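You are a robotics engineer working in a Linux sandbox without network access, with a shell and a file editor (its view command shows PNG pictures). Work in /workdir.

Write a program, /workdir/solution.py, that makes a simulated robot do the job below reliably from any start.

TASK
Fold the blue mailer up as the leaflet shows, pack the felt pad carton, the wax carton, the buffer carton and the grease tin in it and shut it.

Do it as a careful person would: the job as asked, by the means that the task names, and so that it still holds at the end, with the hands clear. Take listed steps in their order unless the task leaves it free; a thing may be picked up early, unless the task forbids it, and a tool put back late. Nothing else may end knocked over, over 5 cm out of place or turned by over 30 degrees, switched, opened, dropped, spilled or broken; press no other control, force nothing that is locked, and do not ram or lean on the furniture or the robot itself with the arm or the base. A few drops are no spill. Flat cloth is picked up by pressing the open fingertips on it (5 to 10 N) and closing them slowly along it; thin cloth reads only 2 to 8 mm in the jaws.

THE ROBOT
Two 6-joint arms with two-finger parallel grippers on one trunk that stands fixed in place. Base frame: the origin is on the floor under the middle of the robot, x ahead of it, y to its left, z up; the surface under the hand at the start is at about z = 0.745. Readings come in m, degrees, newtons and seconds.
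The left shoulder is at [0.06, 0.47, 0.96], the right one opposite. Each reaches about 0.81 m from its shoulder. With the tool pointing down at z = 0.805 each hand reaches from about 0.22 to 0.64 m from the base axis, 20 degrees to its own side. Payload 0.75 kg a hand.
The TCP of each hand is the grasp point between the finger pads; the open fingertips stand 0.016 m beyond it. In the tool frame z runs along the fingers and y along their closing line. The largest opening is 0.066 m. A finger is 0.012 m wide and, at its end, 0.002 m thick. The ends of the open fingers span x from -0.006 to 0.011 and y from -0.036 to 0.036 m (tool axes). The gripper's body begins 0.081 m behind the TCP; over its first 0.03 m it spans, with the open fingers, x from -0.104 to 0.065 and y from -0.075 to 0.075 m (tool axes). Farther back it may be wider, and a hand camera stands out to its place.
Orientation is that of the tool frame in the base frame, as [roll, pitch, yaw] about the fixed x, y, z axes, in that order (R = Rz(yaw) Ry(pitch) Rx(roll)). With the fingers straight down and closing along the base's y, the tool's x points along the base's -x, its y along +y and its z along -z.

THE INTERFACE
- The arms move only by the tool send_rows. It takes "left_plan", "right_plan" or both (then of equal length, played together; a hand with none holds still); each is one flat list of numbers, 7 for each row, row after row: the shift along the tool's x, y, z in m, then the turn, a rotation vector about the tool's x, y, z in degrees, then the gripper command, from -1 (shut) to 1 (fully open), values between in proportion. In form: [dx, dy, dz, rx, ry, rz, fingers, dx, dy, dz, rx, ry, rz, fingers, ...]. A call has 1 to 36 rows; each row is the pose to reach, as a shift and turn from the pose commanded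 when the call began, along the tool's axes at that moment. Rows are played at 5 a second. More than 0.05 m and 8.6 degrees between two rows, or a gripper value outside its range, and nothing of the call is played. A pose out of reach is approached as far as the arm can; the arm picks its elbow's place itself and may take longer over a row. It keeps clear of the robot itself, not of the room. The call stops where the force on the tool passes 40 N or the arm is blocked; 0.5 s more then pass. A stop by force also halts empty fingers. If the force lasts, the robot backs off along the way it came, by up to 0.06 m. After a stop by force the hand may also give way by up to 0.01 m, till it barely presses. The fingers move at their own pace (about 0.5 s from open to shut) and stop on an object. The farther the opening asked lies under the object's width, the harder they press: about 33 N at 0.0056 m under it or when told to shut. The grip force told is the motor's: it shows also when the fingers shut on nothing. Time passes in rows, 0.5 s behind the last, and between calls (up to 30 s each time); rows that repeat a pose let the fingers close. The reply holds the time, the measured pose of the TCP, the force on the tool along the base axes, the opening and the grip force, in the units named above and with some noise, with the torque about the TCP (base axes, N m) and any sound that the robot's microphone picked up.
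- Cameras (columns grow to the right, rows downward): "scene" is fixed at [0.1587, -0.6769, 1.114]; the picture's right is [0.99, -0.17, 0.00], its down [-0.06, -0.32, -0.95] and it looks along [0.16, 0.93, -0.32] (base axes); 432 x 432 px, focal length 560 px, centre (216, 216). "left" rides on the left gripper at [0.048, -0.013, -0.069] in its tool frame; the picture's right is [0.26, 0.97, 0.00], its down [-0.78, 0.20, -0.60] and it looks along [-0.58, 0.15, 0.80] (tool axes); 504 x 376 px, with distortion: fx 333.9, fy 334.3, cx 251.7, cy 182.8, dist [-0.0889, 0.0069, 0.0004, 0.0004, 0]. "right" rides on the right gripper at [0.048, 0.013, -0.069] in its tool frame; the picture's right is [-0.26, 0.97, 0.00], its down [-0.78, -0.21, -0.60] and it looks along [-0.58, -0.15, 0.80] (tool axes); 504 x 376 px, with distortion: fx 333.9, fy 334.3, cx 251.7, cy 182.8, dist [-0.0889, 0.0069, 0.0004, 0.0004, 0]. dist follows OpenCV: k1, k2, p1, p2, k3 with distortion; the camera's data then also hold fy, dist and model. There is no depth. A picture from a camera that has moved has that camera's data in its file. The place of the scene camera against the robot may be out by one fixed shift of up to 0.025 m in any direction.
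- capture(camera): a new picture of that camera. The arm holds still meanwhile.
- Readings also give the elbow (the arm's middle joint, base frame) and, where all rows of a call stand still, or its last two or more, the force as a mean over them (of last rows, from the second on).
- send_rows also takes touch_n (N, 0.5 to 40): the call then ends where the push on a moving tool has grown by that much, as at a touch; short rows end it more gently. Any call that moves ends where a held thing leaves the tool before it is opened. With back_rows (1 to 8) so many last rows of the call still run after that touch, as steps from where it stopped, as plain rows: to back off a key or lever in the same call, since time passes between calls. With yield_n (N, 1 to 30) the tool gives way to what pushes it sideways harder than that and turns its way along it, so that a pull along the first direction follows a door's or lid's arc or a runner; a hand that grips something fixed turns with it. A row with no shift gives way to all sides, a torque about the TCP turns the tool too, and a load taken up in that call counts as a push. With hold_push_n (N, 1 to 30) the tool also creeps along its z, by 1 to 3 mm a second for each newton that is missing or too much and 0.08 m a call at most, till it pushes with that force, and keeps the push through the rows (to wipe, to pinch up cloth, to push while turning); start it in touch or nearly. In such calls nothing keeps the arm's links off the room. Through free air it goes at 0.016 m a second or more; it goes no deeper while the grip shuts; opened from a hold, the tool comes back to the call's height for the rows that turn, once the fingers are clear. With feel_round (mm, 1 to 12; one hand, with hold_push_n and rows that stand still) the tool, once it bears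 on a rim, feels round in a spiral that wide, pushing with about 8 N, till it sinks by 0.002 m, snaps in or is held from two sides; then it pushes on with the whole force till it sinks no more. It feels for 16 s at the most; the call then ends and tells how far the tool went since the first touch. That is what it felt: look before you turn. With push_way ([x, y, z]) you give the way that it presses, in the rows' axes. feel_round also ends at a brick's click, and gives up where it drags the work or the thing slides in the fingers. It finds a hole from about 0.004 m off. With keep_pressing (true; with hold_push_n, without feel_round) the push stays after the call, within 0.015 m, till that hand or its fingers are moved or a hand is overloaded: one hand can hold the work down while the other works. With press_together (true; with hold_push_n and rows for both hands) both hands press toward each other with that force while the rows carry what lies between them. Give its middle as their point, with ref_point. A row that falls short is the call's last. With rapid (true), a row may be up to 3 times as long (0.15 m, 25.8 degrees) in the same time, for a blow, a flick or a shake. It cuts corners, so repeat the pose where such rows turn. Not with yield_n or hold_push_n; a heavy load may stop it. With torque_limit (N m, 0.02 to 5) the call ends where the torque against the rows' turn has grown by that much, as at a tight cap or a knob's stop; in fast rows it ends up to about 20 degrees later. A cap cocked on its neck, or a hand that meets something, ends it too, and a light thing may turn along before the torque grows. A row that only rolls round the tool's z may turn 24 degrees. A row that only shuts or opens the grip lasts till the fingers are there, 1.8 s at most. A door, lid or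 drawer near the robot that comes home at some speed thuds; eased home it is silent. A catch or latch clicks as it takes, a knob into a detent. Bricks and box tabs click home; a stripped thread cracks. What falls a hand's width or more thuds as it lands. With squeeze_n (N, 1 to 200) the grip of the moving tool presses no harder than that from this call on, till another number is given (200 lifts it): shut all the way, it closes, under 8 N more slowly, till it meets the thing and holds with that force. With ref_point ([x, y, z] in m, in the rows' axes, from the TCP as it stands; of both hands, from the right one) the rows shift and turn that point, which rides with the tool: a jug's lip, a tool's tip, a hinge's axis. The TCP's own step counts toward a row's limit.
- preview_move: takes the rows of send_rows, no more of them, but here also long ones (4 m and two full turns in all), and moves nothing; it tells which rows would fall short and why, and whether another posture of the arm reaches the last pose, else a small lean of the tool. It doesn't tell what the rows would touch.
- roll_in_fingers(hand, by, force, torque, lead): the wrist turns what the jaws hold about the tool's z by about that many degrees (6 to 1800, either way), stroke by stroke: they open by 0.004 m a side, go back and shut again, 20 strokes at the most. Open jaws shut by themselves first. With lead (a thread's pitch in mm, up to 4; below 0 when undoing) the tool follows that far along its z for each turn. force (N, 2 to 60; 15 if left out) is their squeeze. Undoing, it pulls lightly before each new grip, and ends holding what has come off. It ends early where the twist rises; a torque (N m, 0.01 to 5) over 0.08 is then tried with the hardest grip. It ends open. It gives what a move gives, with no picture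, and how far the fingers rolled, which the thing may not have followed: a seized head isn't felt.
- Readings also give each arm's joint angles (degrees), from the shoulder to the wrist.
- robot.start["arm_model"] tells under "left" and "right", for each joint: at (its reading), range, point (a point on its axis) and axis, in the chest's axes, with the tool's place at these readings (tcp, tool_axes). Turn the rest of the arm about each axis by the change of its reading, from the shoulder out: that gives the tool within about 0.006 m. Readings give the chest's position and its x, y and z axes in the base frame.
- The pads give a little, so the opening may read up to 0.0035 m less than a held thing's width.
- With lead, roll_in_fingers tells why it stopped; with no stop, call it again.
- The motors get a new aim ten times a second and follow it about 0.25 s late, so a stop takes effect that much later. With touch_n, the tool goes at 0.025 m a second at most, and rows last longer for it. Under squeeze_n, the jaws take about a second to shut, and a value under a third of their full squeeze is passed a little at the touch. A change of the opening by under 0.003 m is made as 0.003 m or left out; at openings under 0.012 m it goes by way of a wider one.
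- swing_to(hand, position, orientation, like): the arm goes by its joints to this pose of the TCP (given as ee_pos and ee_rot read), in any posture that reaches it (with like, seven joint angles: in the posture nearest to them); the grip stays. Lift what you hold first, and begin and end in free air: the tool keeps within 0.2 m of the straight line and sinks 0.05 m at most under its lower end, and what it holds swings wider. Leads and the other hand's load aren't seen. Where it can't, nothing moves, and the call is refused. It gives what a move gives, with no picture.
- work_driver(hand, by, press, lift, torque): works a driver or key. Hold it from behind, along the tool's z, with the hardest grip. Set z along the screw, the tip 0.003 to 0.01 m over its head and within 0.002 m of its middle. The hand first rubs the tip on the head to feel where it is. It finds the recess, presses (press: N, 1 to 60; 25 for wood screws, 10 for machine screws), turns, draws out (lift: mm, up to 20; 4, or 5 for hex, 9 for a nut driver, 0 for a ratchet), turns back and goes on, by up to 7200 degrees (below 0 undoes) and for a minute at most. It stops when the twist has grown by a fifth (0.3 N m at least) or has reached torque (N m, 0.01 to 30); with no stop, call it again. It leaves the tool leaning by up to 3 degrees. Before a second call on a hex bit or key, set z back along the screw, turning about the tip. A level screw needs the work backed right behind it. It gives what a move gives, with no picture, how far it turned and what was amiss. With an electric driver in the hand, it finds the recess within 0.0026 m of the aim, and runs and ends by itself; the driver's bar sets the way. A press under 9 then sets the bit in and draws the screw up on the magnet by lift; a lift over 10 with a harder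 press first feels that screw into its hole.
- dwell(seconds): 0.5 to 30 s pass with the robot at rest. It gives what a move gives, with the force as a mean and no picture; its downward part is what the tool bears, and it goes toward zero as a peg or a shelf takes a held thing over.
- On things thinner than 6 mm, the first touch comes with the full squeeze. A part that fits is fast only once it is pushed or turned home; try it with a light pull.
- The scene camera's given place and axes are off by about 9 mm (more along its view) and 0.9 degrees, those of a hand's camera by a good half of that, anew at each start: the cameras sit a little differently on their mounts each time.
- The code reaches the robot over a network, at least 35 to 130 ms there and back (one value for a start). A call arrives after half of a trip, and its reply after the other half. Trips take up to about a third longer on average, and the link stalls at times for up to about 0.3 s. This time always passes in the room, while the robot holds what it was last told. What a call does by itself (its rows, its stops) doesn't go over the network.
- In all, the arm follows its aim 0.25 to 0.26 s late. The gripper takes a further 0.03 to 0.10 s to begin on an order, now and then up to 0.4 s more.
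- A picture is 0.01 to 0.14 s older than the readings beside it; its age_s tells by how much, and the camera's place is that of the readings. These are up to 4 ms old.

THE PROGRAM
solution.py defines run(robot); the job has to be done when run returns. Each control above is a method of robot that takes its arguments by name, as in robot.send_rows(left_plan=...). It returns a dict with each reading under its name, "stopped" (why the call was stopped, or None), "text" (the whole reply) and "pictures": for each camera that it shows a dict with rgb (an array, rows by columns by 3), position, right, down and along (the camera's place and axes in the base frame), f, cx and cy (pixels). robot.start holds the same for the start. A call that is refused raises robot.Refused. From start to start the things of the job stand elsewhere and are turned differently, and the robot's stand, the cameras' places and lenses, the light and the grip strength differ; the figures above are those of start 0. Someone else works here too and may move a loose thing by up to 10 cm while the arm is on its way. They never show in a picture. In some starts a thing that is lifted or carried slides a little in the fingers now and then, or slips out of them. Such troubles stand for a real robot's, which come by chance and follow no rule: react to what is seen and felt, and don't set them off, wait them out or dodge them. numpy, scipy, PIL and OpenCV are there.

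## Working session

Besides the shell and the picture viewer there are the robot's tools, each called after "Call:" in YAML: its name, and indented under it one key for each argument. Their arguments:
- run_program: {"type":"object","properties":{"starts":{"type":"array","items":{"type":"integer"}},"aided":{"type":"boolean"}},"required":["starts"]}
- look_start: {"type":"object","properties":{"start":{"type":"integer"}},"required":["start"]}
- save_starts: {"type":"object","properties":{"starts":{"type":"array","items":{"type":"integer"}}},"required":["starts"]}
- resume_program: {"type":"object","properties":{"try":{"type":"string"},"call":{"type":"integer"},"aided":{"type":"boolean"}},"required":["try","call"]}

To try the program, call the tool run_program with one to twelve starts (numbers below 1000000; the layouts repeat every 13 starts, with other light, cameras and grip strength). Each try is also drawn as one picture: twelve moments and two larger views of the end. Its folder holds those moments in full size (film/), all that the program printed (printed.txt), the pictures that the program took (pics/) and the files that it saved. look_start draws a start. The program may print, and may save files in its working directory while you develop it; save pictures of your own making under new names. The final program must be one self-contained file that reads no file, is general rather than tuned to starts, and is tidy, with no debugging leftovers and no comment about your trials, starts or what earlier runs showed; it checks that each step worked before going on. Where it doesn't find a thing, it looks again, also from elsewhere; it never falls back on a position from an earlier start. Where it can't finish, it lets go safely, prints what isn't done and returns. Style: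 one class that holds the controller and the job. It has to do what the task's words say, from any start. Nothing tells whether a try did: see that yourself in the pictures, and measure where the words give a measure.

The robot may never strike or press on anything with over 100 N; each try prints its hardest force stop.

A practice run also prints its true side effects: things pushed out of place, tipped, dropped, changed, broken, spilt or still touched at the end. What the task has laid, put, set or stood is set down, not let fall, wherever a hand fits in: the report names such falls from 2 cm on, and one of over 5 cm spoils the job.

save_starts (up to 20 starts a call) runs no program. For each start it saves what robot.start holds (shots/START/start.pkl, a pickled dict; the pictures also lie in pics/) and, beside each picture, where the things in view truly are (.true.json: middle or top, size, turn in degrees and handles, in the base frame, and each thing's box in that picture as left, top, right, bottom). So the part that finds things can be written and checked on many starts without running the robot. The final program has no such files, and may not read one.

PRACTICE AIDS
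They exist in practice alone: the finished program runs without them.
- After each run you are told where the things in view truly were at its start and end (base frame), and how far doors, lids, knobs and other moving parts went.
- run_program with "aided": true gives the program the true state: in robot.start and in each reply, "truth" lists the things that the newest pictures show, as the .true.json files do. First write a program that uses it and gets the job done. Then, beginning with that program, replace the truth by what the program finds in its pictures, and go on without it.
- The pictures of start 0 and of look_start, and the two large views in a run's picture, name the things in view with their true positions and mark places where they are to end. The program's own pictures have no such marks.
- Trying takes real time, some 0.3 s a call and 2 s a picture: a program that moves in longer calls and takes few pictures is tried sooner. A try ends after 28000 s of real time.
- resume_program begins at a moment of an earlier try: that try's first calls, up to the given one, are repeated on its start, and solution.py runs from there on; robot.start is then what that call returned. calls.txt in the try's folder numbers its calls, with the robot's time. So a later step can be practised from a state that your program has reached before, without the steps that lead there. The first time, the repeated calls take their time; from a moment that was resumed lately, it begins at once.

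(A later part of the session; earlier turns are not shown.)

Call:
run_program:
  starts: [61,77,105,106,107,108,109,110]
  aided: true

```text
start 61: the program ran to its end; ended at 1605 s after 926 calls; force stops 0; side effects: none; picture: runs/134_start61/film.png
truly, at the start (base frame, m): blue mailer middle [0.261, 0.257, 0.746], turned -102.0 degrees; felt pad carton middle [0.467, -0.118, 0.763], turned -102.0 degrees; blue mailer inside top [0.265, 0.256, 0.748], turned -102.0 degrees; wax carton middle [0.4, -0.104, 0.763], turned -102.0 degrees; buffer carton middle [0.336, -0.09, 0.763], turned -102.0 degrees; grease tin middle [0.259, -0.117, 0.763], turned -102.0 degrees; blue mailer left lid wing middle [0.468, 0.332, 0.746], turned to 0.0 degrees (shut 90.0, open 0.0); blue mailer left back ear middle [0.378, 0.362, 0.746], turned to 0.0 degrees (shut 90.0, open 0.0); blue mailer lid middle [0.444, 0.218, 0.746], turned to -0.0 degrees (shut 90.0, open 0.0); blue mailer tuck flap middle [0.531, 0.2, 0.746], turned to -0.0 degrees (shut 90.0, open 0.0); blue mailer back wall middle [0.353, 0.237, 0.746], turned to -0.0 degrees (shut 90.0, open 0.0); blue mailer left outer wall middle [0.289, 0.39, 0.746], turned to 0.0 degrees (shut 90.0, open 0.0); blue mailer left wall top middle [0.297, 0.425, 0.746], turned to 0.0 degrees (shut 90.0, open 0.0); blue mailer left inner wall middle [0.304, 0.459, 0.746], turned to 0.0 degrees (shut 90.0, open 0.0); mailer leaflet middle [0.757, 0.338, 0.878], turned -88.0 degrees; spares board middle [0.371, -0.098, 0.749], turned -102.0 degrees
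truly, at the end (base frame, m): blue mailer left wall top middle [0.445, 0.268, 0.812], turned to 81.7 degrees (shut 90.0, open 0.0); blue mailer left lid wing middle [0.442, 0.259, 0.785], turned to 94.9 degrees (shut 90.0, open 0.0); blue mailer left outer wall middle [0.446, 0.272, 0.779], turned to 89.6 degrees (shut 90.0, open 0.0); blue mailer left inner wall middle [0.444, 0.265, 0.78], turned to 97.6 degrees (shut 90.0, open 0.0); blue mailer right wall top middle [0.376, 0.08, 0.812], turned to 80.6 degrees (shut 90.0, open 0.0); blue mailer lid middle [0.411, 0.174, 0.809], turned to 91.1 degrees (shut 90.0, open 0.0); blue mailer right lid wing middle [0.38, 0.089, 0.785], turned to 92.5 degrees (shut 90.0, open 0.0); blue mailer right outer wall middle [0.375, 0.077, 0.779], turned to 89.7 degrees (shut 90.0, open 0.0); blue mailer right inner wall middle [0.377, 0.084, 0.781], turned to 99.2 degrees (shut 90.0, open 0.0); blue mailer front wall middle [0.352, 0.196, 0.779], turned to 89.3 degrees (shut 90.0, open 0.0); blue mailer tuck flap middle [0.355, 0.195, 0.778], turned to 88.5 degrees (shut 90.0, open 0.0); blue mailer back wall middle [0.468, 0.153, 0.779], turned to 91.1 degrees (shut 90.0, open 0.0); spares board middle [0.373, -0.089, 0.749], turned -99.0 degrees; mailer leaflet middle [0.757, 0.338, 0.878], turned -88.0 degrees
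truly, parts that move: blue mailer left lid wing turns from 90 (shut) to 0 (open) degrees: 0 at the start, 0 to 172 on the way, 94.9 at the end; blue mailer left back ear turns from 90 (shut) to 0 (open) degrees: 0 at the start, -30.6 to 160.9 on the way, 89.5 at the end; blue mailer lid turns from 90 (shut) to 0 (open) degrees: -0 at the start, -4 to 91.5 on the way, 91.1 at the end; blue mailer tuck flap turns from 90 (shut) to 0 (open) degrees: -0 at the start, -0.5 to 140.4 on the way, 88.5 at the end; blue mailer back wall turns from 90 (shut) to 0 (open) degrees: -0 at the start, -0 to 147.2 on the way, 91.1 at the end; blue mailer left outer wall turns from 90 (shut) to 0 (open) degrees: 0 at the start, 0 to 90.5 on the way, 89.6 at the end; blue mailer left wall top turns from 90 (shut) to 0 (open) degrees: 0 at the start, -2.6 to 115.8 on the way, 81.7 at the end; blue mailer left inner wall turns from 90 (shut) to 0 (open) degrees: 0 at the start, -2.5 to 103.3 on the way, 97.6 at the end
DONE @1605

start 77: the program ran to its end; ended at 1634 s after 904 calls; force stops 0; side effects: none; picture: runs/134_start77/film.png
truly, at the start (base frame, m): blue mailer middle [0.431, 0.313, 0.746], turned -71.0 degrees; felt pad carton middle [0.464, -0.048, 0.763], turned 46.0 degrees; blue mailer inside top [0.435, 0.315, 0.748], turned -71.0 degrees; wax carton middle [0.513, -0.095, 0.763], turned 46.0 degrees; buffer carton middle [0.56, -0.141, 0.763], turned 46.0 degrees; grease tin middle [0.64, -0.159, 0.763], turned 46.0 degrees; blue mailer right front ear middle [0.385, 0.163, 0.746], turned to -0.0 degrees (shut 90.0, open 0.0); blue mailer front wall middle [0.342, 0.283, 0.746], turned to 0.0 degrees (shut 90.0, open 0.0); blue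 mailer right outer wall middle [0.475, 0.185, 0.746], turned to 0.0 degrees (shut 90.0, open 0.0); blue mailer right wall top middle [0.487, 0.151, 0.746], turned to 0.0 degrees (shut 90.0, open 0.0); spares board middle [0.534, -0.116, 0.749], turned 46.0 degrees; blue mailer right inner wall middle [0.499, 0.117, 0.746], turned to 0.0 degrees (shut 90.0, open 0.0); blue mailer left front ear middle [0.302, 0.404, 0.746], turned to -0.0 degrees (shut 90.0, open 0.0); blue mailer right back ear middle [0.56, 0.223, 0.746], turned to 0.0 degrees (shut 90.0, open 0.0); blue mailer back wall middle [0.52, 0.344, 0.746], turned to -0.0 degrees (shut 90.0, open 0.0); blue mailer left outer wall middle [0.387, 0.442, 0.746], turned to 0.0 degrees (shut 90.0, open 0.0)
truly, at the end (base frame, m): blue mailer left wall top middle [0.444, 0.301, 0.812], turned to 81.4 degrees (shut 90.0, open 0.0); blue mailer left lid wing middle [0.441, 0.292, 0.785], turned to 93.3 degrees (shut 90.0, open 0.0); blue mailer left outer wall middle [0.445, 0.304, 0.779], turned to 89.6 degrees (shut 90.0, open 0.0); blue mailer left inner wall middle [0.443, 0.298, 0.781], turned to 97.9 degrees (shut 90.0, open 0.0); blue mailer right wall top middle [0.381, 0.111, 0.812], turned to 80.5 degrees (shut 90.0, open 0.0); blue mailer lid middle [0.413, 0.206, 0.809], turned to 91.1 degrees (shut 90.0, open 0.0); blue mailer right lid wing middle [0.384, 0.12, 0.785], turned to 93.9 degrees (shut 90.0, open 0.0); blue mailer right outer wall middle [0.38, 0.108, 0.779], turned to 89.7 degrees (shut 90.0, open 0.0); blue mailer right inner wall middle [0.382, 0.115, 0.781], turned to 98.9 degrees (shut 90.0, open 0.0); blue mailer front wall middle [0.354, 0.226, 0.779], turned to 89.3 degrees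 (shut 90.0, open 0.0); blue mailer tuck flap middle [0.356, 0.225, 0.778], turned to 88.5 degrees (shut 90.0, open 0.0); blue mailer back wall middle [0.47, 0.187, 0.779], turned to 91.1 degrees (shut 90.0, open 0.0); spares board middle [0.538, -0.121, 0.749], turned 48.0 degrees
truly, parts that move: blue mailer right front ear turns from 90 (shut) to 0 (open) degrees: -0 at the start, -10.1 to 164.7 on the way, 89.6 at the end; blue mailer front wall turns from 90 (shut) to 0 (open) degrees: 0 at the start, 0 to 148.5 on the way, 89.3 at the end; blue mailer right outer wall turns from 90 (shut) to 0 (open) degrees: 0 at the start, 0 to 90.4 on the way, 89.7 at the end; blue mailer right wall top turns from 90 (shut) to 0 (open) degrees: 0 at the start, -1.6 to 107.8 on the way, 80.5 at the end; blue mailer right inner wall turns from 90 (shut) to 0 (open) degrees: 0 at the start, -0.2 to 117.4 on the way, 98.9 at the end; blue mailer left front ear turns from 90 (shut) to 0 (open) degrees: -0 at the start, -34.2 to 163.1 on the way, 89.6 at the end; blue mailer right back ear turns from 90 (shut) to 0 (open) degrees: 0 at the start, -9.9 to 147 on the way, 89.7 at the end; blue mailer back wall turns from 90 (shut) to 0 (open) degrees: -0 at the start, -0 to 147.6 on the way, 91.1 at the end
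DONE @1633

start 105: the program ran to its end; ended at 1545 s after 882 calls; force stops 0; side effects: none; picture: runs/134_start105/film.png
truly, at the start (base frame, m): blue mailer middle [0.404, 0.181, 0.746], turned -75.0 degrees; felt pad carton middle [0.688, -0.327, 0.763], turned -116.0 degrees; blue mailer inside top [0.408, 0.182, 0.748], turned -75.0 degrees; wax carton middle [0.627, -0.297, 0.763], turned -116.0 degrees; buffer carton middle [0.568, -0.268, 0.763], turned -116.0 degrees; grease tin middle [0.487, -0.275, 0.763], turned -116.0 degrees; blue mailer right front ear middle [0.348, 0.034, 0.746], turned to -0.0 degrees (shut 90.0, open 0.0); blue mailer front wall middle [0.314, 0.156, 0.746], turned to 0.0 degrees (shut 90.0, open 0.0); blue mailer right outer wall middle [0.44, 0.05, 0.746], turned to 0.0 degrees (shut 90.0, open 0.0); blue mailer right wall top middle [0.449, 0.015, 0.746], turned to 0.0 degrees (shut 90.0, open 0.0); blue mailer right inner wall middle [0.459, -0.019, 0.746], turned to 0.0 degrees (shut 90.0, open 0.0); blue mailer left front ear middle [0.281, 0.28, 0.746], turned to -0.0 degrees (shut 90.0, open 0.0); blue mailer right back ear middle [0.527, 0.082, 0.746], turned to 0.0 degrees (shut 90.0, open 0.0); blue mailer back wall middle [0.495, 0.206, 0.746], turned to -0.0 degrees (shut 90.0, open 0.0); blue mailer left outer wall middle [0.369, 0.312, 0.746], turned to 0.0 degrees (shut 90.0, open 0.0); blue mailer left wall top middle [0.359, 0.347, 0.746], turned to 0.0 degrees (shut 90.0, open 0.0)
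truly, at the end (base frame, m): blue mailer left wall top middle [0.439, 0.159, 0.812], turned to 82.5 degrees (shut 90.0, open 0.0); blue mailer left lid wing middle [0.436, 0.149, 0.785], turned to 95.0 degrees (shut 90.0, open 0.0); blue mailer left outer wall middle [0.441, 0.162, 0.779], turned to 89.6 degrees (shut 90.0, open 0.0); blue mailer left inner wall middle [0.438, 0.156, 0.78], turned to 96.8 degrees (shut 90.0, open 0.0); blue mailer right wall top middle [0.362, -0.026, 0.812], turned to 79.5 degrees (shut 90.0, open 0.0); blue mailer lid middle [0.401, 0.067, 0.809], turned to 91.0 degrees (shut 90.0, open 0.0); blue mailer right lid wing middle [0.366, -0.017, 0.785], turned to 92.4 degrees (shut 90.0, open 0.0); blue mailer right inner wall middle [0.363, -0.023, 0.781], turned to 100.5 degrees (shut 90.0, open 0.0); blue mailer right outer wall middle [0.36, -0.029, 0.779], turned to 89.7 degrees (shut 90.0, open 0.0); blue mailer front wall middle [0.343, 0.091, 0.779], turned to 89.2 degrees (shut 90.0, open 0.0); blue mailer tuck flap middle [0.346, 0.09, 0.778], turned to 88.6 degrees (shut 90.0, open 0.0); blue mailer back wall middle [0.457, 0.043, 0.779], turned to 91.2 degrees (shut 90.0, open 0.0); spares board middle [0.612, -0.284, 0.749], turned -116.0 degrees; mailer leaflet middle [0.853, 0.127, 0.878], turned -89.0 degrees
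truly, parts that move: blue mailer right front ear turns from 90 (shut) to 0 (open) degrees: -0 at the start, -9.1 to 172 on the way, 89.6 at the end; blue mailer front wall turns from 90 (shut) to 0 (open) degrees: 0 at the start, 0 to 148 on the way, 89.2 at the end; blue mailer right outer wall turns from 90 (shut) to 0 (open) degrees: 0 at the start, 0 to 91 on the way, 89.7 at the end; blue mailer right wall top turns from 90 (shut) to 0 (open) degrees: 0 at the start, 0 to 98.8 on the way, 79.5 at the end; blue mailer right inner wall turns from 90 (shut) to 0 (open) degrees: 0 at the start, -0.1 to 121.3 on the way, 100.5 at the end; blue mailer left front ear turns from 90 (shut) to 0 (open) degrees: -0 at the start, -32.6 to 165.1 on the way, 89.5 at the end; blue mailer right back ear turns from 90 (shut) to 0 (open) degrees: 0 at the start, -8.3 to 149.8 on the way, 89.6 at the end; blue mailer back wall turns from 90 (shut) to 0 (open) degrees: -0 at the start, -0 to 146.5 on the way, 91.2 at the end
DONE @1545

start 106: the program ran to its end; ended at 1488 s after 870 calls; force stops 0; side effects: none; picture: runs/134_start106/film.png
truly, at the start (base frame, m): blue mailer middle [0.316, 0.228, 0.746], turned -72.0 degrees; felt pad carton middle [0.39, -0.311, 0.763], turned -180.0 degrees; blue mailer inside top [0.32, 0.23, 0.748], turned -72.0 degrees; wax carton middle [0.39, -0.243, 0.763], turned -180.0 degrees; buffer carton middle [0.39, -0.177, 0.763], turned -180.0 degrees; grease tin middle [0.348, -0.107, 0.763], turned -180.0 degrees; blue mailer right front ear middle [0.268, 0.078, 0.746], turned to -0.0 degrees (shut 90.0, open 0.0); spares board middle [0.39, -0.213, 0.749], turned -180.0 degrees; blue mailer right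 outer wall middle [0.359, 0.099, 0.746], turned to 0.0 degrees (shut 90.0, open 0.0); blue mailer right wall top middle [0.37, 0.065, 0.746], turned to 0.0 degrees (shut 90.0, open 0.0); blue mailer front wall middle [0.227, 0.199, 0.746], turned to 0.0 degrees (shut 90.0, open 0.0); blue mailer right inner wall middle [0.381, 0.032, 0.746], turned to 0.0 degrees (shut 90.0, open 0.0); blue mailer right back ear middle [0.444, 0.137, 0.746], turned to 0.0 degrees (shut 90.0, open 0.0); blue mailer back wall middle [0.405, 0.258, 0.746], turned to -0.0 degrees (shut 90.0, open 0.0); blue mailer left front ear middle [0.188, 0.32, 0.746], turned to -0.0 degrees (shut 90.0, open 0.0); blue mailer left outer wall middle [0.273, 0.357, 0.746], turned to 0.0 degrees (shut 90.0, open 0.0)
truly, at the end (base frame, m): blue mailer left wall top middle [0.44, 0.187, 0.812], turned to 81.0 degrees (shut 90.0, open 0.0); blue mailer left lid wing middle [0.438, 0.178, 0.785], turned to 92.5 degrees (shut 90.0, open 0.0); blue mailer left outer wall middle [0.441, 0.19, 0.779], turned to 89.6 degrees (shut 90.0, open 0.0); blue mailer left inner wall middle [0.439, 0.183, 0.781], turned to 98.3 degrees (shut 90.0, open 0.0); blue mailer right wall top middle [0.371, -0.001, 0.812], turned to 80.2 degrees (shut 90.0, open 0.0); blue mailer lid middle [0.406, 0.093, 0.809], turned to 91.1 degrees (shut 90.0, open 0.0); blue mailer right lid wing middle [0.375, 0.007, 0.785], turned to 92.5 degrees (shut 90.0, open 0.0); blue mailer front wall middle [0.348, 0.114, 0.779], turned to 89.3 degrees (shut 90.0, open 0.0); blue mailer tuck flap middle [0.35, 0.113, 0.778], turned to 88.5 degrees (shut 90.0, open 0.0); blue mailer right outer wall middle [0.37, -0.004, 0.779], turned to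 89.7 degrees (shut 90.0, open 0.0); blue mailer right inner wall middle [0.373, 0.002, 0.781], turned to 99.4 degrees (shut 90.0, open 0.0); blue mailer back wall middle [0.463, 0.072, 0.779], turned to 91.1 degrees (shut 90.0, open 0.0); spares board middle [0.397, -0.211, 0.749], turned -179.0 degrees; mailer leaflet middle [0.804, 0.239, 0.878], turned -81.0 degrees
truly, parts that move: blue mailer right front ear turns from 90 (shut) to 0 (open) degrees: -0 at the start, -9.5 to 171.5 on the way, 89.6 at the end; blue mailer right outer wall turns from 90 (shut) to 0 (open) degrees: 0 at the start, 0 to 90.4 on the way, 89.7 at the end; blue mailer right wall top turns from 90 (shut) to 0 (open) degrees: 0 at the start, 0 to 114.4 on the way, 80.2 at the end; blue mailer front wall turns from 90 (shut) to 0 (open) degrees: 0 at the start, 0 to 148.4 on the way, 89.3 at the end; blue mailer right inner wall turns from 90 (shut) to 0 (open) degrees: 0 at the start, -0.9 to 118.7 on the way, 99.4 at the end; blue mailer right back ear turns from 90 (shut) to 0 (open) degrees: 0 at the start, -9.9 to 143.8 on the way, 89.8 at the end; blue mailer back wall turns from 90 (shut) to 0 (open) degrees: -0 at the start, -0 to 147.9 on the way, 91.1 at the end; blue mailer left front ear turns from 90 (shut) to 0 (open) degrees: -0 at the start, -34.1 to 163.9 on the way, 89.6 at the end
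DONE @1487

start 107: the program ran to its end; ended at 1586 s after 910 calls; force stops 0; side effects: none; picture: runs/134_start107/film.png
truly, at the start (base frame, m): blue mailer middle [0.377, 0.241, 0.746], turned -101.0 degrees; felt pad carton middle [0.452, -0.258, 0.763], turned -140.0 degrees; blue mailer inside top [0.381, 0.24, 0.748], turned -101.0 degrees; wax carton middle [0.408, -0.206, 0.763], turned -140.0 degrees; buffer carton middle [0.366, -0.156, 0.763], turned -140.0 degrees; grease tin middle [0.288, -0.129, 0.763], turned -140.0 degrees; spares board middle [0.389, -0.183, 0.749], turned -140.0 degrees; blue mailer right front ear middle [0.261, 0.134, 0.746], turned to -0.0 degrees (shut 90.0, open 0.0); blue mailer right inner wall middle [0.336, 0.038, 0.746], turned to 0.0 degrees (shut 90.0, open 0.0); blue mailer right wall top middle [0.343, 0.072, 0.746], turned to 0.0 degrees (shut 90.0, open 0.0); blue mailer right outer wall middle [0.35, 0.107, 0.746], turned to 0.0 degrees (shut 90.0, open 0.0); blue mailer right back ear middle [0.442, 0.097, 0.746], turned to 0.0 degrees (shut 90.0, open 0.0); blue mailer front wall middle [0.285, 0.259, 0.746], turned to 0.0 degrees (shut 90.0, open 0.0); blue mailer right lid wing middle [0.537, 0.09, 0.746], turned to 0.0 degrees (shut 90.0, open 0.0); blue mailer back wall middle [0.469, 0.222, 0.746], turned to -0.0 degrees (shut 90.0, open 0.0); blue mailer left front ear middle [0.311, 0.384, 0.746], turned to -0.0 degrees (shut 90.0, open 0.0)
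truly, at the end (base frame, m): blue mailer left wall top middle [0.439, 0.235, 0.812], turned to 81.2 degrees (shut 90.0, open 0.0); blue mailer left lid wing middle [0.436, 0.225, 0.785], turned to 94.5 degrees (shut 90.0, open 0.0); blue mailer left outer wall middle [0.44, 0.238, 0.779], turned to 89.6 degrees (shut 90.0, open 0.0); blue mailer left inner wall middle [0.437, 0.231, 0.781], turned to 98.1 degrees (shut 90.0, open 0.0); blue mailer right wall top middle [0.375, 0.045, 0.812], turned to 79.9 degrees (shut 90.0, open 0.0); blue mailer lid middle [0.407, 0.14, 0.809], turned to 91.2 degrees (shut 90.0, open 0.0); blue mailer right lid wing middle [0.378, 0.054, 0.785], turned to 92.4 degrees (shut 90.0, open 0.0); blue mailer right outer wall middle [0.374, 0.042, 0.779], turned to 89.7 degrees (shut 90.0, open 0.0); blue mailer right inner wall middle [0.376, 0.049, 0.781], turned to 99.4 degrees (shut 90.0, open 0.0); blue mailer front wall middle [0.348, 0.16, 0.779], turned to 89.3 degrees (shut 90.0, open 0.0); blue mailer tuck flap middle [0.351, 0.159, 0.778], turned to 88.5 degrees (shut 90.0, open 0.0); blue mailer back wall middle [0.464, 0.121, 0.779], turned to 91.1 degrees (shut 90.0, open 0.0); spares board middle [0.398, -0.173, 0.749], turned -138.0 degrees; mailer leaflet middle [0.803, 0.247, 0.878], turned -88.0 degrees
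truly, parts that move: blue mailer right front ear turns from 90 (shut) to 0 (open) degrees: -0 at the start, -9.6 to 172 on the way, 89.6 at the end; blue mailer right inner wall turns from 90 (shut) to 0 (open) degrees: 0 at the start, -0.1 to 120.8 on the way, 99.4 at the end; blue mailer right wall top turns from 90 (shut) to 0 (open) degrees: 0 at the start, -0.1 to 93 on the way, 79.9 at the end; blue mailer right outer wall turns from 90 (shut) to 0 (open) degrees: 0 at the start, 0 to 90.4 on the way, 89.7 at the end; blue mailer right back ear turns from 90 (shut) to 0 (open) degrees: 0 at the start, -9.7 to 148.9 on the way, 89.6 at the end; blue mailer front wall turns from 90 (shut) to 0 (open) degrees: 0 at the start, 0 to 148.4 on the way, 89.3 at the end; blue mailer right lid wing turns from 90 (shut) to 0 (open) degrees: 0 at the start, -1.9 to 172 on the way, 92.4 at the end; blue mailer back wall turns from 90 (shut) to 0 (open) degrees: -0 at the start, -0 to 147.7 on the way, 91.1 at the end
DONE @1585

start 108: the program ran to its end; ended at 1573 s after 860 calls; force stops 0; side effects: none; picture: runs/134_start108/film.png
truly, at the start (base frame, m): blue mailer middle [0.386, 0.152, 0.746], turned -84.0 degrees; felt pad carton middle [0.424, -0.345, 0.763], turned -169.0 degrees; blue mailer inside top [0.39, 0.152, 0.748], turned -84.0 degrees; wax carton middle [0.41, -0.278, 0.763], turned -169.0 degrees; buffer carton middle [0.398, -0.213, 0.763], turned -169.0 degrees; grease tin middle [0.343, -0.153, 0.763], turned -169.0 degrees; blue mailer right front ear middle [0.306, 0.016, 0.746], turned to -0.0 degrees (shut 90.0, open 0.0); blue mailer right outer wall middle [0.399, 0.016, 0.746], turned to 0.0 degrees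 (shut 90.0, open 0.0); blue mailer front wall middle [0.292, 0.143, 0.746], turned to 0.0 degrees (shut 90.0, open 0.0); blue mailer right wall top middle [0.402, -0.019, 0.746], turned to 0.0 degrees (shut 90.0, open 0.0); spares board middle [0.405, -0.249, 0.749], turned -169.0 degrees; blue mailer right inner wall middle [0.406, -0.054, 0.746], turned to 0.0 degrees (shut 90.0, open 0.0); blue mailer right back ear middle [0.49, 0.034, 0.746], turned to 0.0 degrees (shut 90.0, open 0.0); blue mailer back wall middle [0.479, 0.161, 0.746], turned to -0.0 degrees (shut 90.0, open 0.0); blue mailer left front ear middle [0.281, 0.27, 0.746], turned to -0.0 degrees (shut 90.0, open 0.0); blue mailer left outer wall middle [0.372, 0.287, 0.746], turned to 0.0 degrees (shut 90.0, open 0.0)
truly, at the end (base frame, m): blue mailer left wall top middle [0.453, 0.15, 0.812], turned to 80.4 degrees (shut 90.0, open 0.0); blue mailer right wall top middle [0.38, -0.036, 0.812], turned to 84.3 degrees (shut 90.0, open 0.0); blue mailer left lid wing middle [0.45, 0.141, 0.785], turned to 94.1 degrees (shut 90.0, open 0.0); blue mailer left outer wall middle [0.454, 0.153, 0.779], turned to 89.7 degrees (shut 90.0, open 0.0); blue mailer left inner wall middle [0.452, 0.147, 0.781], turned to 98.9 degrees (shut 90.0, open 0.0); blue mailer right lid wing middle [0.383, -0.027, 0.785], turned to 93.2 degrees (shut 90.0, open 0.0); blue mailer right inner wall middle [0.381, -0.033, 0.78], turned to 96.0 degrees (shut 90.0, open 0.0); blue mailer right outer wall middle [0.378, -0.039, 0.779], turned to 89.6 degrees (shut 90.0, open 0.0); blue mailer lid middle [0.417, 0.057, 0.809], turned to 91.0 degrees (shut 90.0, open 0.0); blue mailer front wall middle [0.359, 0.08, 0.779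], turned to 89.2 degrees (shut 90.0, open 0.0); blue mailer tuck flap middle [0.362, 0.079, 0.778], turned to 88.6 degrees (shut 90.0, open 0.0); blue mailer back wall middle [0.473, 0.035, 0.779], turned to 91.2 degrees (shut 90.0, open 0.0); spares board middle [0.405, -0.249, 0.749], turned -169.0 degrees; mailer leaflet middle [0.858, 0.184, 0.878], turned -89.0 degrees
truly, parts that move: blue mailer right front ear turns from 90 (shut) to 0 (open) degrees: -0 at the start, -9.9 to 170.5 on the way, 89.6 at the end; blue mailer right outer wall turns from 90 (shut) to 0 (open) degrees: 0 at the start, 0 to 90.4 on the way, 89.6 at the end; blue mailer front wall turns from 90 (shut) to 0 (open) degrees: 0 at the start, 0 to 148.5 on the way, 89.2 at the end; blue mailer right wall top turns from 90 (shut) to 0 (open) degrees: 0 at the start, -1.3 to 113.6 on the way, 84.3 at the end; blue mailer right inner wall turns from 90 (shut) to 0 (open) degrees: 0 at the start, -0.6 to 120.1 on the way, 96 at the end; blue mailer right back ear turns from 90 (shut) to 0 (open) degrees: 0 at the start, -9.5 to 146.8 on the way, 89.6 at the end; blue mailer back wall turns from 90 (shut) to 0 (open) degrees: -0 at the start, -0 to 147.4 on the way, 91.2 at the end; blue mailer left front ear turns from 90 (shut) to 0 (open) degrees: -0 at the start, -34 to 163.2 on the way, 89.6 at the end
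DONE @1572

start 109: the program ran to its end; ended at 1594 s after 906 calls; force stops 0; side effects: none; picture: runs/134_start109/film.png
truly, at the start (base frame, m): blue mailer middle [0.372, 0.346, 0.746], turned -95.0 degrees; felt pad carton middle [0.607, -0.103, 0.763], turned -69.0 degrees; blue mailer inside top [0.376, 0.346, 0.748], turned -95.0 degrees; wax carton middle [0.543, -0.127, 0.763], turned -69.0 degrees; buffer carton middle [0.481, -0.151, 0.763], turned -69.0 degrees; grease tin middle [0.431, -0.215, 0.763], turned -69.0 degrees; blue mailer right outer wall middle [0.36, 0.211, 0.746], turned to 0.0 degrees (shut 90.0, open 0.0); blue mailer right wall top middle [0.357, 0.175, 0.746], turned to 0.0 degrees (shut 90.0, open 0.0); blue mailer right back ear middle [0.453, 0.211, 0.746], turned to 0.0 degrees (shut 90.0, open 0.0); blue mailer right inner wall middle [0.354, 0.14, 0.746], turned to 0.0 degrees (shut 90.0, open 0.0); blue mailer right front ear middle [0.268, 0.227, 0.746], turned to -0.0 degrees (shut 90.0, open 0.0); blue mailer back wall middle [0.466, 0.338, 0.746], turned to -0.0 degrees (shut 90.0, open 0.0); blue mailer front wall middle [0.279, 0.354, 0.746], turned to 0.0 degrees (shut 90.0, open 0.0); blue mailer right lid wing middle [0.548, 0.214, 0.746], turned to 0.0 degrees (shut 90.0, open 0.0); blue mailer lid middle [0.558, 0.33, 0.746], turned to -0.0 degrees (shut 90.0, open 0.0); spares board middle [0.515, -0.138, 0.749], turned -69.0 degrees
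truly, at the end (base frame, m): blue mailer left wall top middle [0.444, 0.249, 0.812], turned to 81.9 degrees (shut 90.0, open 0.0); blue mailer left lid wing middle [0.442, 0.24, 0.785], turned to 93.0 degrees (shut 90.0, open 0.0); blue mailer left outer wall middle [0.445, 0.253, 0.779], turned to 89.6 degrees (shut 90.0, open 0.0); blue mailer left inner wall middle [0.443, 0.246, 0.78], turned to 97.4 degrees (shut 90.0, open 0.0); blue mailer lid middle [0.415, 0.154, 0.809], turned to 91.1 degrees (shut 90.0, open 0.0); blue mailer right wall top middle [0.385, 0.058, 0.812], turned to 80.9 degrees (shut 90.0, open 0.0); blue mailer front wall middle [0.356, 0.172, 0.779], turned to 89.3 degrees (shut 90.0, open 0.0); blue mailer tuck flap middle [0.359, 0.171, 0.778], turned to 88.5 degrees (shut 90.0, open 0.0); blue mailer right lid wing middle [0.389, 0.067, 0.785], turned to 93.2 degrees (shut 90.0, open 0.0); blue mailer right outer wall middle [0.384, 0.055, 0.779], turned to 89.7 degrees (shut 90.0, open 0.0); blue mailer right inner wall middle [0.386, 0.061, 0.781], turned to 99.4 degrees (shut 90.0, open 0.0); blue mailer back wall middle [0.473, 0.136, 0.779], turned to 91.1 degrees (shut 90.0, open 0.0); spares board middle [0.521, -0.134, 0.749], turned -71.0 degrees; mailer leaflet middle [0.806, 0.259, 0.878], turned -89.0 degrees
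truly, parts that move: blue mailer right outer wall turns from 90 (shut) to 0 (open) degrees: 0 at the start, 0 to 90.4 on the way, 89.7 at the end; blue mailer right wall top turns from 90 (shut) to 0 (open) degrees: 0 at the start, 0 to 111.8 on the way, 80.9 at the end; blue mailer right back ear turns from 90 (shut) to 0 (open) degrees: 0 at the start, -8.7 to 148.2 on the way, 89.8 at the end; blue mailer right inner wall turns from 90 (shut) to 0 (open) degrees: 0 at the start, -0.6 to 119.6 on the way, 99.4 at the end; blue mailer right front ear turns from 90 (shut) to 0 (open) degrees: -0 at the start, -9 to 167.5 on the way, 89.6 at the end; blue mailer back wall turns from 90 (shut) to 0 (open) degrees: -0 at the start, -0 to 146.8 on the way, 91.1 at the end; blue mailer front wall turns from 90 (shut) to 0 (open) degrees: 0 at the start, 0 to 147.8 on the way, 89.3 at the end; blue mailer right lid wing turns from 90 (shut) to 0 (open) degrees: 0 at the start, -0.3 to 172 on the way, 93.2 at the end
DONE @1593

start 110: the program ran to its end; ended at 1888 s after 1090 calls; force stops 2, the hardest at 40 N; side effects: none; picture: runs/134_start110/film.png
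truly, at the start (base frame, m): blue mailer middle [0.36, 0.341, 0.746], turned -64.0 degrees; felt pad carton middle [0.549, -0.035, 0.763], turned -101.0 degrees; blue mailer inside top [0.364, 0.343, 0.748], turned -64.0 degrees; wax carton middle [0.483, -0.021, 0.763], turned -101.0 degrees; buffer carton middle [0.418, -0.008, 0.763], turned -101.0 degrees; grease tin middle [0.341, -0.036, 0.763], turned -101.0 degrees; blue mailer back wall middle [0.444, 0.383, 0.746], turned to -0.0 degrees (shut 90.0, open 0.0); spares board middle [0.453, -0.015, 0.749], turned -101.0 degrees; blue mailer left outer wall middle [0.299, 0.463, 0.746], turned to 0.0 degrees (shut 90.0, open 0.0); blue mailer front wall middle [0.276, 0.3, 0.746], turned to 0.0 degrees (shut 90.0, open 0.0); blue mailer left back ear middle [0.386, 0.497, 0.746], turned to 0.0 degrees (shut 90.0, open 0.0); blue mailer left wall top middle [0.283, 0.495, 0.746], turned to 0.0 degrees (shut 90.0, open 0.0); blue mailer left front ear middle [0.22, 0.414, 0.746], turned to -0.0 degrees (shut 90.0, open 0.0); blue mailer right outer wall middle [0.421, 0.22, 0.746], turned to 0.0 degrees (shut 90.0, open 0.0); blue mailer lid middle [0.527, 0.424, 0.746], turned to -0.0 degrees (shut 90.0, open 0.0); blue mailer right back ear middle [0.5, 0.269, 0.746], turned to 0.0 degrees (shut 90.0, open 0.0)
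truly, at the end (base frame, m): blue mailer left wall top middle [0.443, 0.352, 0.812], turned to 82.3 degrees (shut 90.0, open 0.0); blue mailer left lid wing middle [0.441, 0.343, 0.785], turned to 93.4 degrees (shut 90.0, open 0.0); blue mailer left outer wall middle [0.444, 0.355, 0.779], turned to 89.6 degrees (shut 90.0, open 0.0); blue mailer left inner wall middle [0.442, 0.348, 0.78], turned to 97.0 degrees (shut 90.0, open 0.0); blue mailer right wall top middle [0.385, 0.16, 0.812], turned to 80.6 degrees (shut 90.0, open 0.0); blue mailer lid middle [0.414, 0.256, 0.809], turned to 91.1 degrees (shut 90.0, open 0.0); blue mailer right lid wing middle [0.388, 0.169, 0.785], turned to 92.7 degrees (shut 90.0, open 0.0); blue mailer front wall middle [0.355, 0.274, 0.779], turned to 89.2 degrees (shut 90.0, open 0.0); blue mailer tuck flap middle [0.358, 0.273, 0.778], turned to 88.5 degrees (shut 90.0, open 0.0); blue mailer right outer wall middle [0.384, 0.157, 0.779], turned to 89.7 degrees (shut 90.0, open 0.0); blue mailer right inner wall middle [0.386, 0.164, 0.781], turned to 98.8 degrees (shut 90.0, open 0.0); blue mailer back wall middle [0.472, 0.238, 0.779], turned to 91.1 degrees (shut 90.0, open 0.0); spares board middle [0.453, -0.003, 0.749], turned -102.0 degrees; mailer leaflet middle [0.807, 0.334, 0.878], turned -90.0 degrees
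truly, parts that move: blue mailer back wall turns from 90 (shut) to 0 (open) degrees: -0 at the start, -0 to 147.3 on the way, 91.1 at the end; blue mailer left outer wall turns from 90 (shut) to 0 (open) degrees: 0 at the start, 0 to 90.4 on the way, 89.6 at the end; blue mailer front wall turns from 90 (shut) to 0 (open) degrees: 0 at the start, 0 to 148.3 on the way, 89.2 at the end; blue mailer left back ear turns from 90 (shut) to 0 (open) degrees: 0 at the start, -30.1 to 157.5 on the way, 89.5 at the end; blue mailer left wall top turns from 90 (shut) to 0 (open) degrees: 0 at the start, 0 to 108.5 on the way, 82.3 at the end; blue mailer left front ear turns from 90 (shut) to 0 (open) degrees: -0 at the start, -33.8 to 164.7 on the way, 89.5 at the end; blue mailer right outer wall turns from 90 (shut) to 0 (open) degrees: 0 at the start, 0 to 90.4 on the way, 89.7 at the end; blue mailer lid turns from 90 (shut) to 0 (open) degrees: -0 at the start, -3.1 to 91.3 on the way, 91.1 at the end
DONE @1888
```

```bash
cd /workdir; for r in runs/134_*; do echo "#### $r"; grep -E -B3 -A1 "TROUBLE" $r/trace.txt | cut -c1-210; done; python3 dev/chk.py 134_start61 134_start77 134_start105 134_start106 134_start107 134_start108 134_start109 134_start110
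```

```text
#### runs/134_start105
#### runs/134_start106
#### runs/134_start107
#### runs/134_start108
wax carton carried: the wax carton has been moved
@1150.7 trouble l 44,197,198 e -2,-0,1 F 2,-3,-1 w66.0 
@1150.7 trouble r -29,-323,64 e -1,-0,-1 F -2,1,3 w43.9 
   TROUBLE @1150.7 
   at carry:1411
#### runs/134_start109
#### runs/134_start110
sliding: the left arm was stopped: stopped in row 6 (left hand): the force on the tool passed its limit at 40 N (the readings are from after the stop); the commanded pose is now the measured one
@157.0 trouble l -17,-101,8 e 0,1,-0 F -2,0,4 w57.9  M374,238,30
@157.0 trouble r -166,-267,246 e 1,-2,-6 F -3,-2,0 w66.0 
   TROUBLE @157.0 
   at follow:1835 follow:392 play:1832 play:347
--
blank laid out: the mailer is not made out
@184.9 trouble l 170,195,249 e 0,2,-7 F -8,1,-2 w66.0  M373,238,30
@184.9 trouble r -146,-190,256 e -1,1,-18 F 9,9,2 w66.0 
   TROUBLE @184.9 
   at lay_out:1563 shift_blank:1543 survey:809
--
sliding: the left arm was stopped: stopped in row 4 (left hand): the force on the tool passed its limit at 40 N (the readings are from after the stop); the commanded pose is now the measured one
@219.9 trouble l 15,-28,8 e -0,1,-0 F 2,-2,0 w58.2  M387,211,31
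@219.9 trouble r -160,-216,282 e 1,-1,-6 F -4,-5,-1 w66.0 
   TROUBLE @219.9 
   at follow:1835 follow:392 play:1832 play:347
--
felt pad carton carried: the right arm was stopped: stopped in row 5 (right hand): the held thing left the tool; the commanded pose is now the measured one
@1298.3 trouble l 52,193,197 e 0,1,-0 F -0,3,-2 w66.0 
@1298.3 trouble r 132,-304,103 e -0,0,-0 F -5,-1,-0 w0.0 
   TROUBLE @1298.3 
   at carry:1417 follow:1835 follow:392 play:1832 play:347
#### runs/134_start61
#### runs/134_start77
```

View /tmp/chk.png

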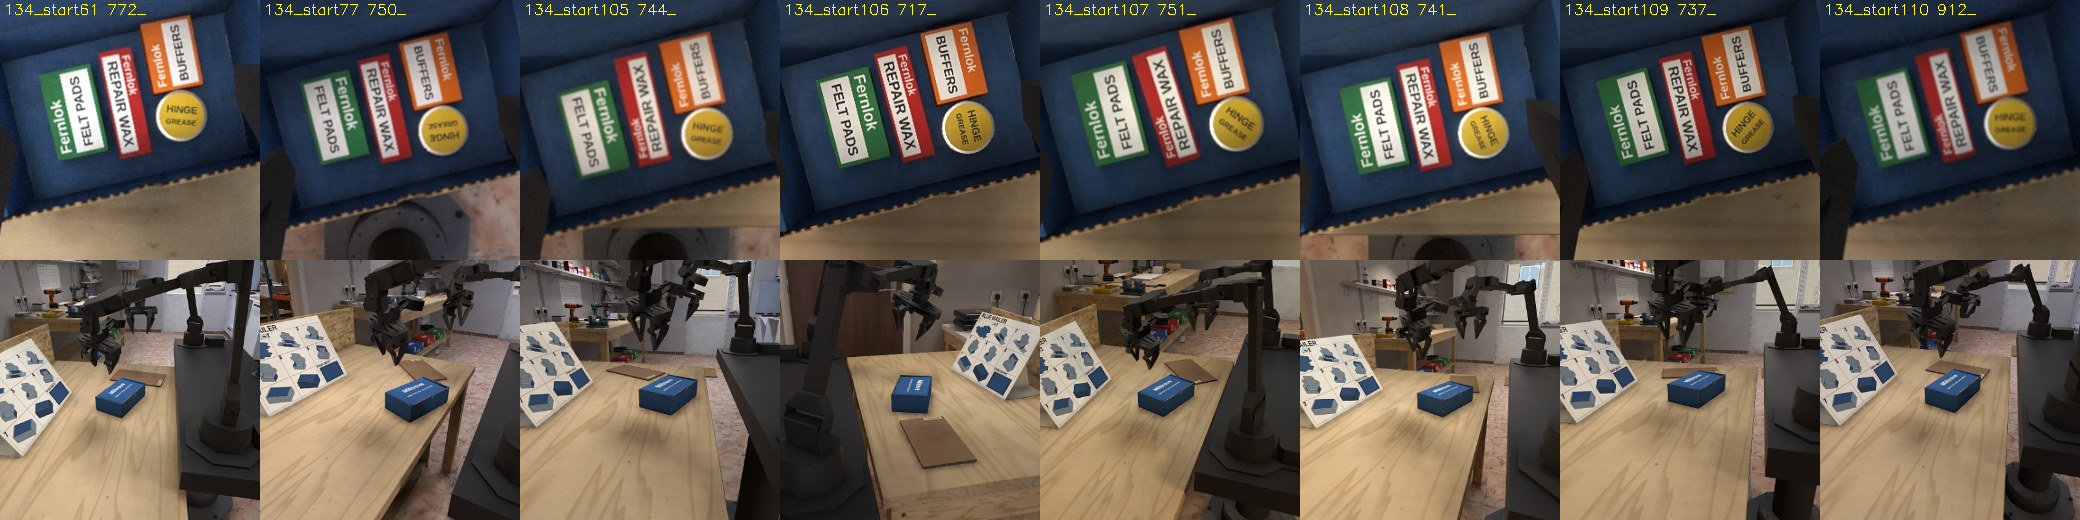

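```bash
cd /workdir; sed -n '1,/== 1 front/p' runs/134_start110/trace.txt | cut -c1-190; for r in runs/134_*; do echo $r $(grep -c "^slide l" $r/trace.txt) $(grep -c "landed 3" $r/trace.txt) sq=$(grep -c "^@.* sq" $r/trace.txt) press=$(grep -c pressed $r/trace.txt) push=$(grep -c ^push_pane $r/trace.txt) fw=$(grep -c ^fold_wall $r/trace.txt) pry=$(grep -c pried $r/trace.txt) ear=$(grep -c ^fold_ear $r/trace.txt); done
```

```text
== -2 blank and goods found @0
@70 cal s4 l4 l4 l5 l3 s3 r5 r5 r4 r4 s4 [ 0.1  0.2  0.4  0.1 -0.2] [ 0.  -0.3 -0.4  0.1 -0. ]
@92 board [451. -15. 170.] end -282 boar[-2. -0.] felt[3. 3.] wax [1. 2.] buff[3. 2.] grea[0. 1.]
== -1 blank laid out @92
slide r q5 36 cost 21 gap 23 10 8 31 31 31 35 40 | 53/40/180 53/40/180 53/40/180 53/40/180 felt pad carton:f 9 buffer carton:f 14
@104.5 landed 9 r -63,-400,13 e -1,-1,0 F -4,-1,24 w57.9  M360,341,26
@120 board [ 452. -220.  170.] end -306 boar[-2.  2.] felt[2. 4.] wax [3. 4.] buff[1. 4.] grea[-0.  2.]
@128.8 landed 9 r -185,-509,10 e -2,1,-0 F -3,-1,25 w57.3 
@134 board [ 457. -203.  168.] end -306 boar[-2.  1.] felt[3. 5.] wax [4. 5.] buff[3. 4.] grea[3. 2.]
@140 obs0 0.10 358,342,27 e-2,1,1
slide l q5 59 cost 11 gap 40 33 25 25 25 25 29 40 | -135/40/180 -135/40/180 -135/40/180 -135/40/180
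@153.5 landed 3 l 16,1,8 e 1,1,1 F -6,6,24 w57.9 
sliding: the left arm was stopped: stopped in row 6 (left hand): the force on the tool passed its limit at 40 N (the readings are from after the stop); the commanded pose is now the measured
@157.0 trouble l -17,-101,8 e 0,1,-0 F -2,0,4 w57.9  M374,238,30
@157.0 trouble r -166,-267,246 e 1,-2,-6 F -3,-2,0 w66.0 
   TROUBLE @157.0 
   at follow:1835 follow:392 play:1832 play:347
@172 obs1 0.35 337,297,26 e-36,59,-4
@178 obs2 0.31 343,288,30 e-30,50,-0
@185 obs3 0.33 343,288,29 e-30,50,-1
blank laid out: the mailer is not made out
@184.9 trouble l 170,195,249 e 0,2,-7 F -8,1,-2 w66.0  M373,238,30
@184.9 trouble r -146,-190,256 e -1,1,-18 F 9,9,2 w66.0 
   TROUBLE @184.9 
   at lay_out:1563 shift_blank:1543 survey:809
@203 obs4 0.28 342,289,29 e-31,51,-1
@216.9 landed 3 l 15,3,7 e 0,3,0 F -6,8,28 w57.6  M373,238,30
sliding: the left arm was stopped: stopped in row 4 (left hand): the force on the tool passed its limit at 40 N (the readings are from after the stop); the commanded pose is now the measured
@219.9 trouble l 15,-28,8 e -0,1,-0 F 2,-2,0 w58.2  M387,211,31
@219.9 trouble r -160,-216,282 e 1,-1,-6 F -4,-5,-1 w66.0 
   TROUBLE @219.9 
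   at follow:1835 follow:392 play:1832 play:347
@233 obs5 0.34 350,269,29 e-36,58,-2
@240 obs6 0.32 354,264,30 e-32,53,-1
@246 obs7 0.29 380,211,35 e-6,-0,4
@260.7 landed 3 l 18,-1,8 e 3,-1,1 F -5,8,14 w58.2  M386,211,31
@267 obs8 0.09 386,166,34 e-1,1,1
turn_blan r q5 33 cost 31 gap 40 31 23 25 25 21 40 | -0/40/-45 -0/40/-45 -18/40/-45 -28/40/-45
@278.9 floor 8.2 r 74,-214,8 e 2,-1,6 F -4,-1,3 w0.0  M387,165,33
@288 obs9 0.09 373,167,28 e-1,2,1
turn_blan r q5 30 cost 12 gap 40 27 19 21 21 21 40 | 0/40/-60 0/40/-60 -17/40/-60 -25/40/-60
@300.3 floor 2.2 r 72,-212,2 e 0,0,1 F -14,-6,8 w0.0  M374,165,27
@310 obs10 0.10 333,174,7 e-1,2,1
@430 cal s4 l4 l4 l5 l3 s4 r5 r5 r4 r4 s4 s3 l3 l7 l3 l3 l-4 l-2 l-3 s3 r3 r5 r-5 r-5 r-4 r-5 r-4 s3 [ 0.1  0.2  0.   0.1 -0.2] [ 0.  -0.2  0.2  0.1  0. ]
== 0 back wall up @430
pin_base r q5 22 cost 11 gap 24 27 19 15 | 45/42/-135 45/42/-135 45/42/-135 45/42/-135
@450 obs11 0.07 333,174,7 e-1,2,1
@453.4 pinned r 1,-32,7 e 1,-2,-0 F -2,-2,20 w0.0  M334,172,6
@455 obs12 0.08 333,174,7 e-1,2,1
@468.5 floor 0.9 l 94,124,7 e 3,1,2 F -4,9,-0 w66.0 
@470.2 pried l 95,111,42 e 5,-2,4 F -1,7,-2 w66.0  M335,172,5 lbe=39
@475 obs13 0.09 335,174,6 e-0,2,1 bw=0 lbe=14 rbe=-0
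fold_wall l q5 -59 cost 96 gap 40 32 32 22 17 28 23 22 22 17 11 8 14 16 22 15 8 16 16 32 40 | -90/50/-90 -86/60/-137 -83/50/105 -86/70/-178 lw:b[-59  -3 -52] 29 lbe:b[ 22   0 -32] 32
@497.2 pinch l 114,105,8 e 3,2,3 F -8,3,4 w1.8  M336,171,5 lbe=51
@503.2 at 100 l 54,108,52 e 1,3,2 F 2,2,19 w2.1  M335,171,5 lbe=0 bw=100
@511.4 at end l 23,107,31 e 5,3,7 F 0,6,28 w3.6  M334,172,4 lbe=-30 bw=147
@527 obs14 0.08 332,173,4 e-1,2,1 bw=75? lbe=3 rbe=-1(-10)
== 1 front wall up @527
runs/134_start105 1 2 sq=6 press=0 push=4 fw=2 pry=2 ear=6
runs/134_start106 1 2 sq=5 press=0 push=4 fw=2 pry=2 ear=6
runs/134_start107 0 2 sq=6 press=0 push=4 fw=2 pry=3 ear=6
runs/134_start108 0 2 sq=7 press=0 push=4 fw=2 pry=2 ear=6
runs/134_start109 0 3 sq=5 press=0 push=4 fw=2 pry=2 ear=6
runs/134_start110 3 4 sq=6 press=0 push=4 fw=2 pry=2 ear=5
runs/134_start61 2 2 sq=8 press=0 push=4 fw=2 pry=2 ear=6
runs/134_start77 1 3 sq=4 press=0 push=4 fw=2 pry=2 ear=6
```

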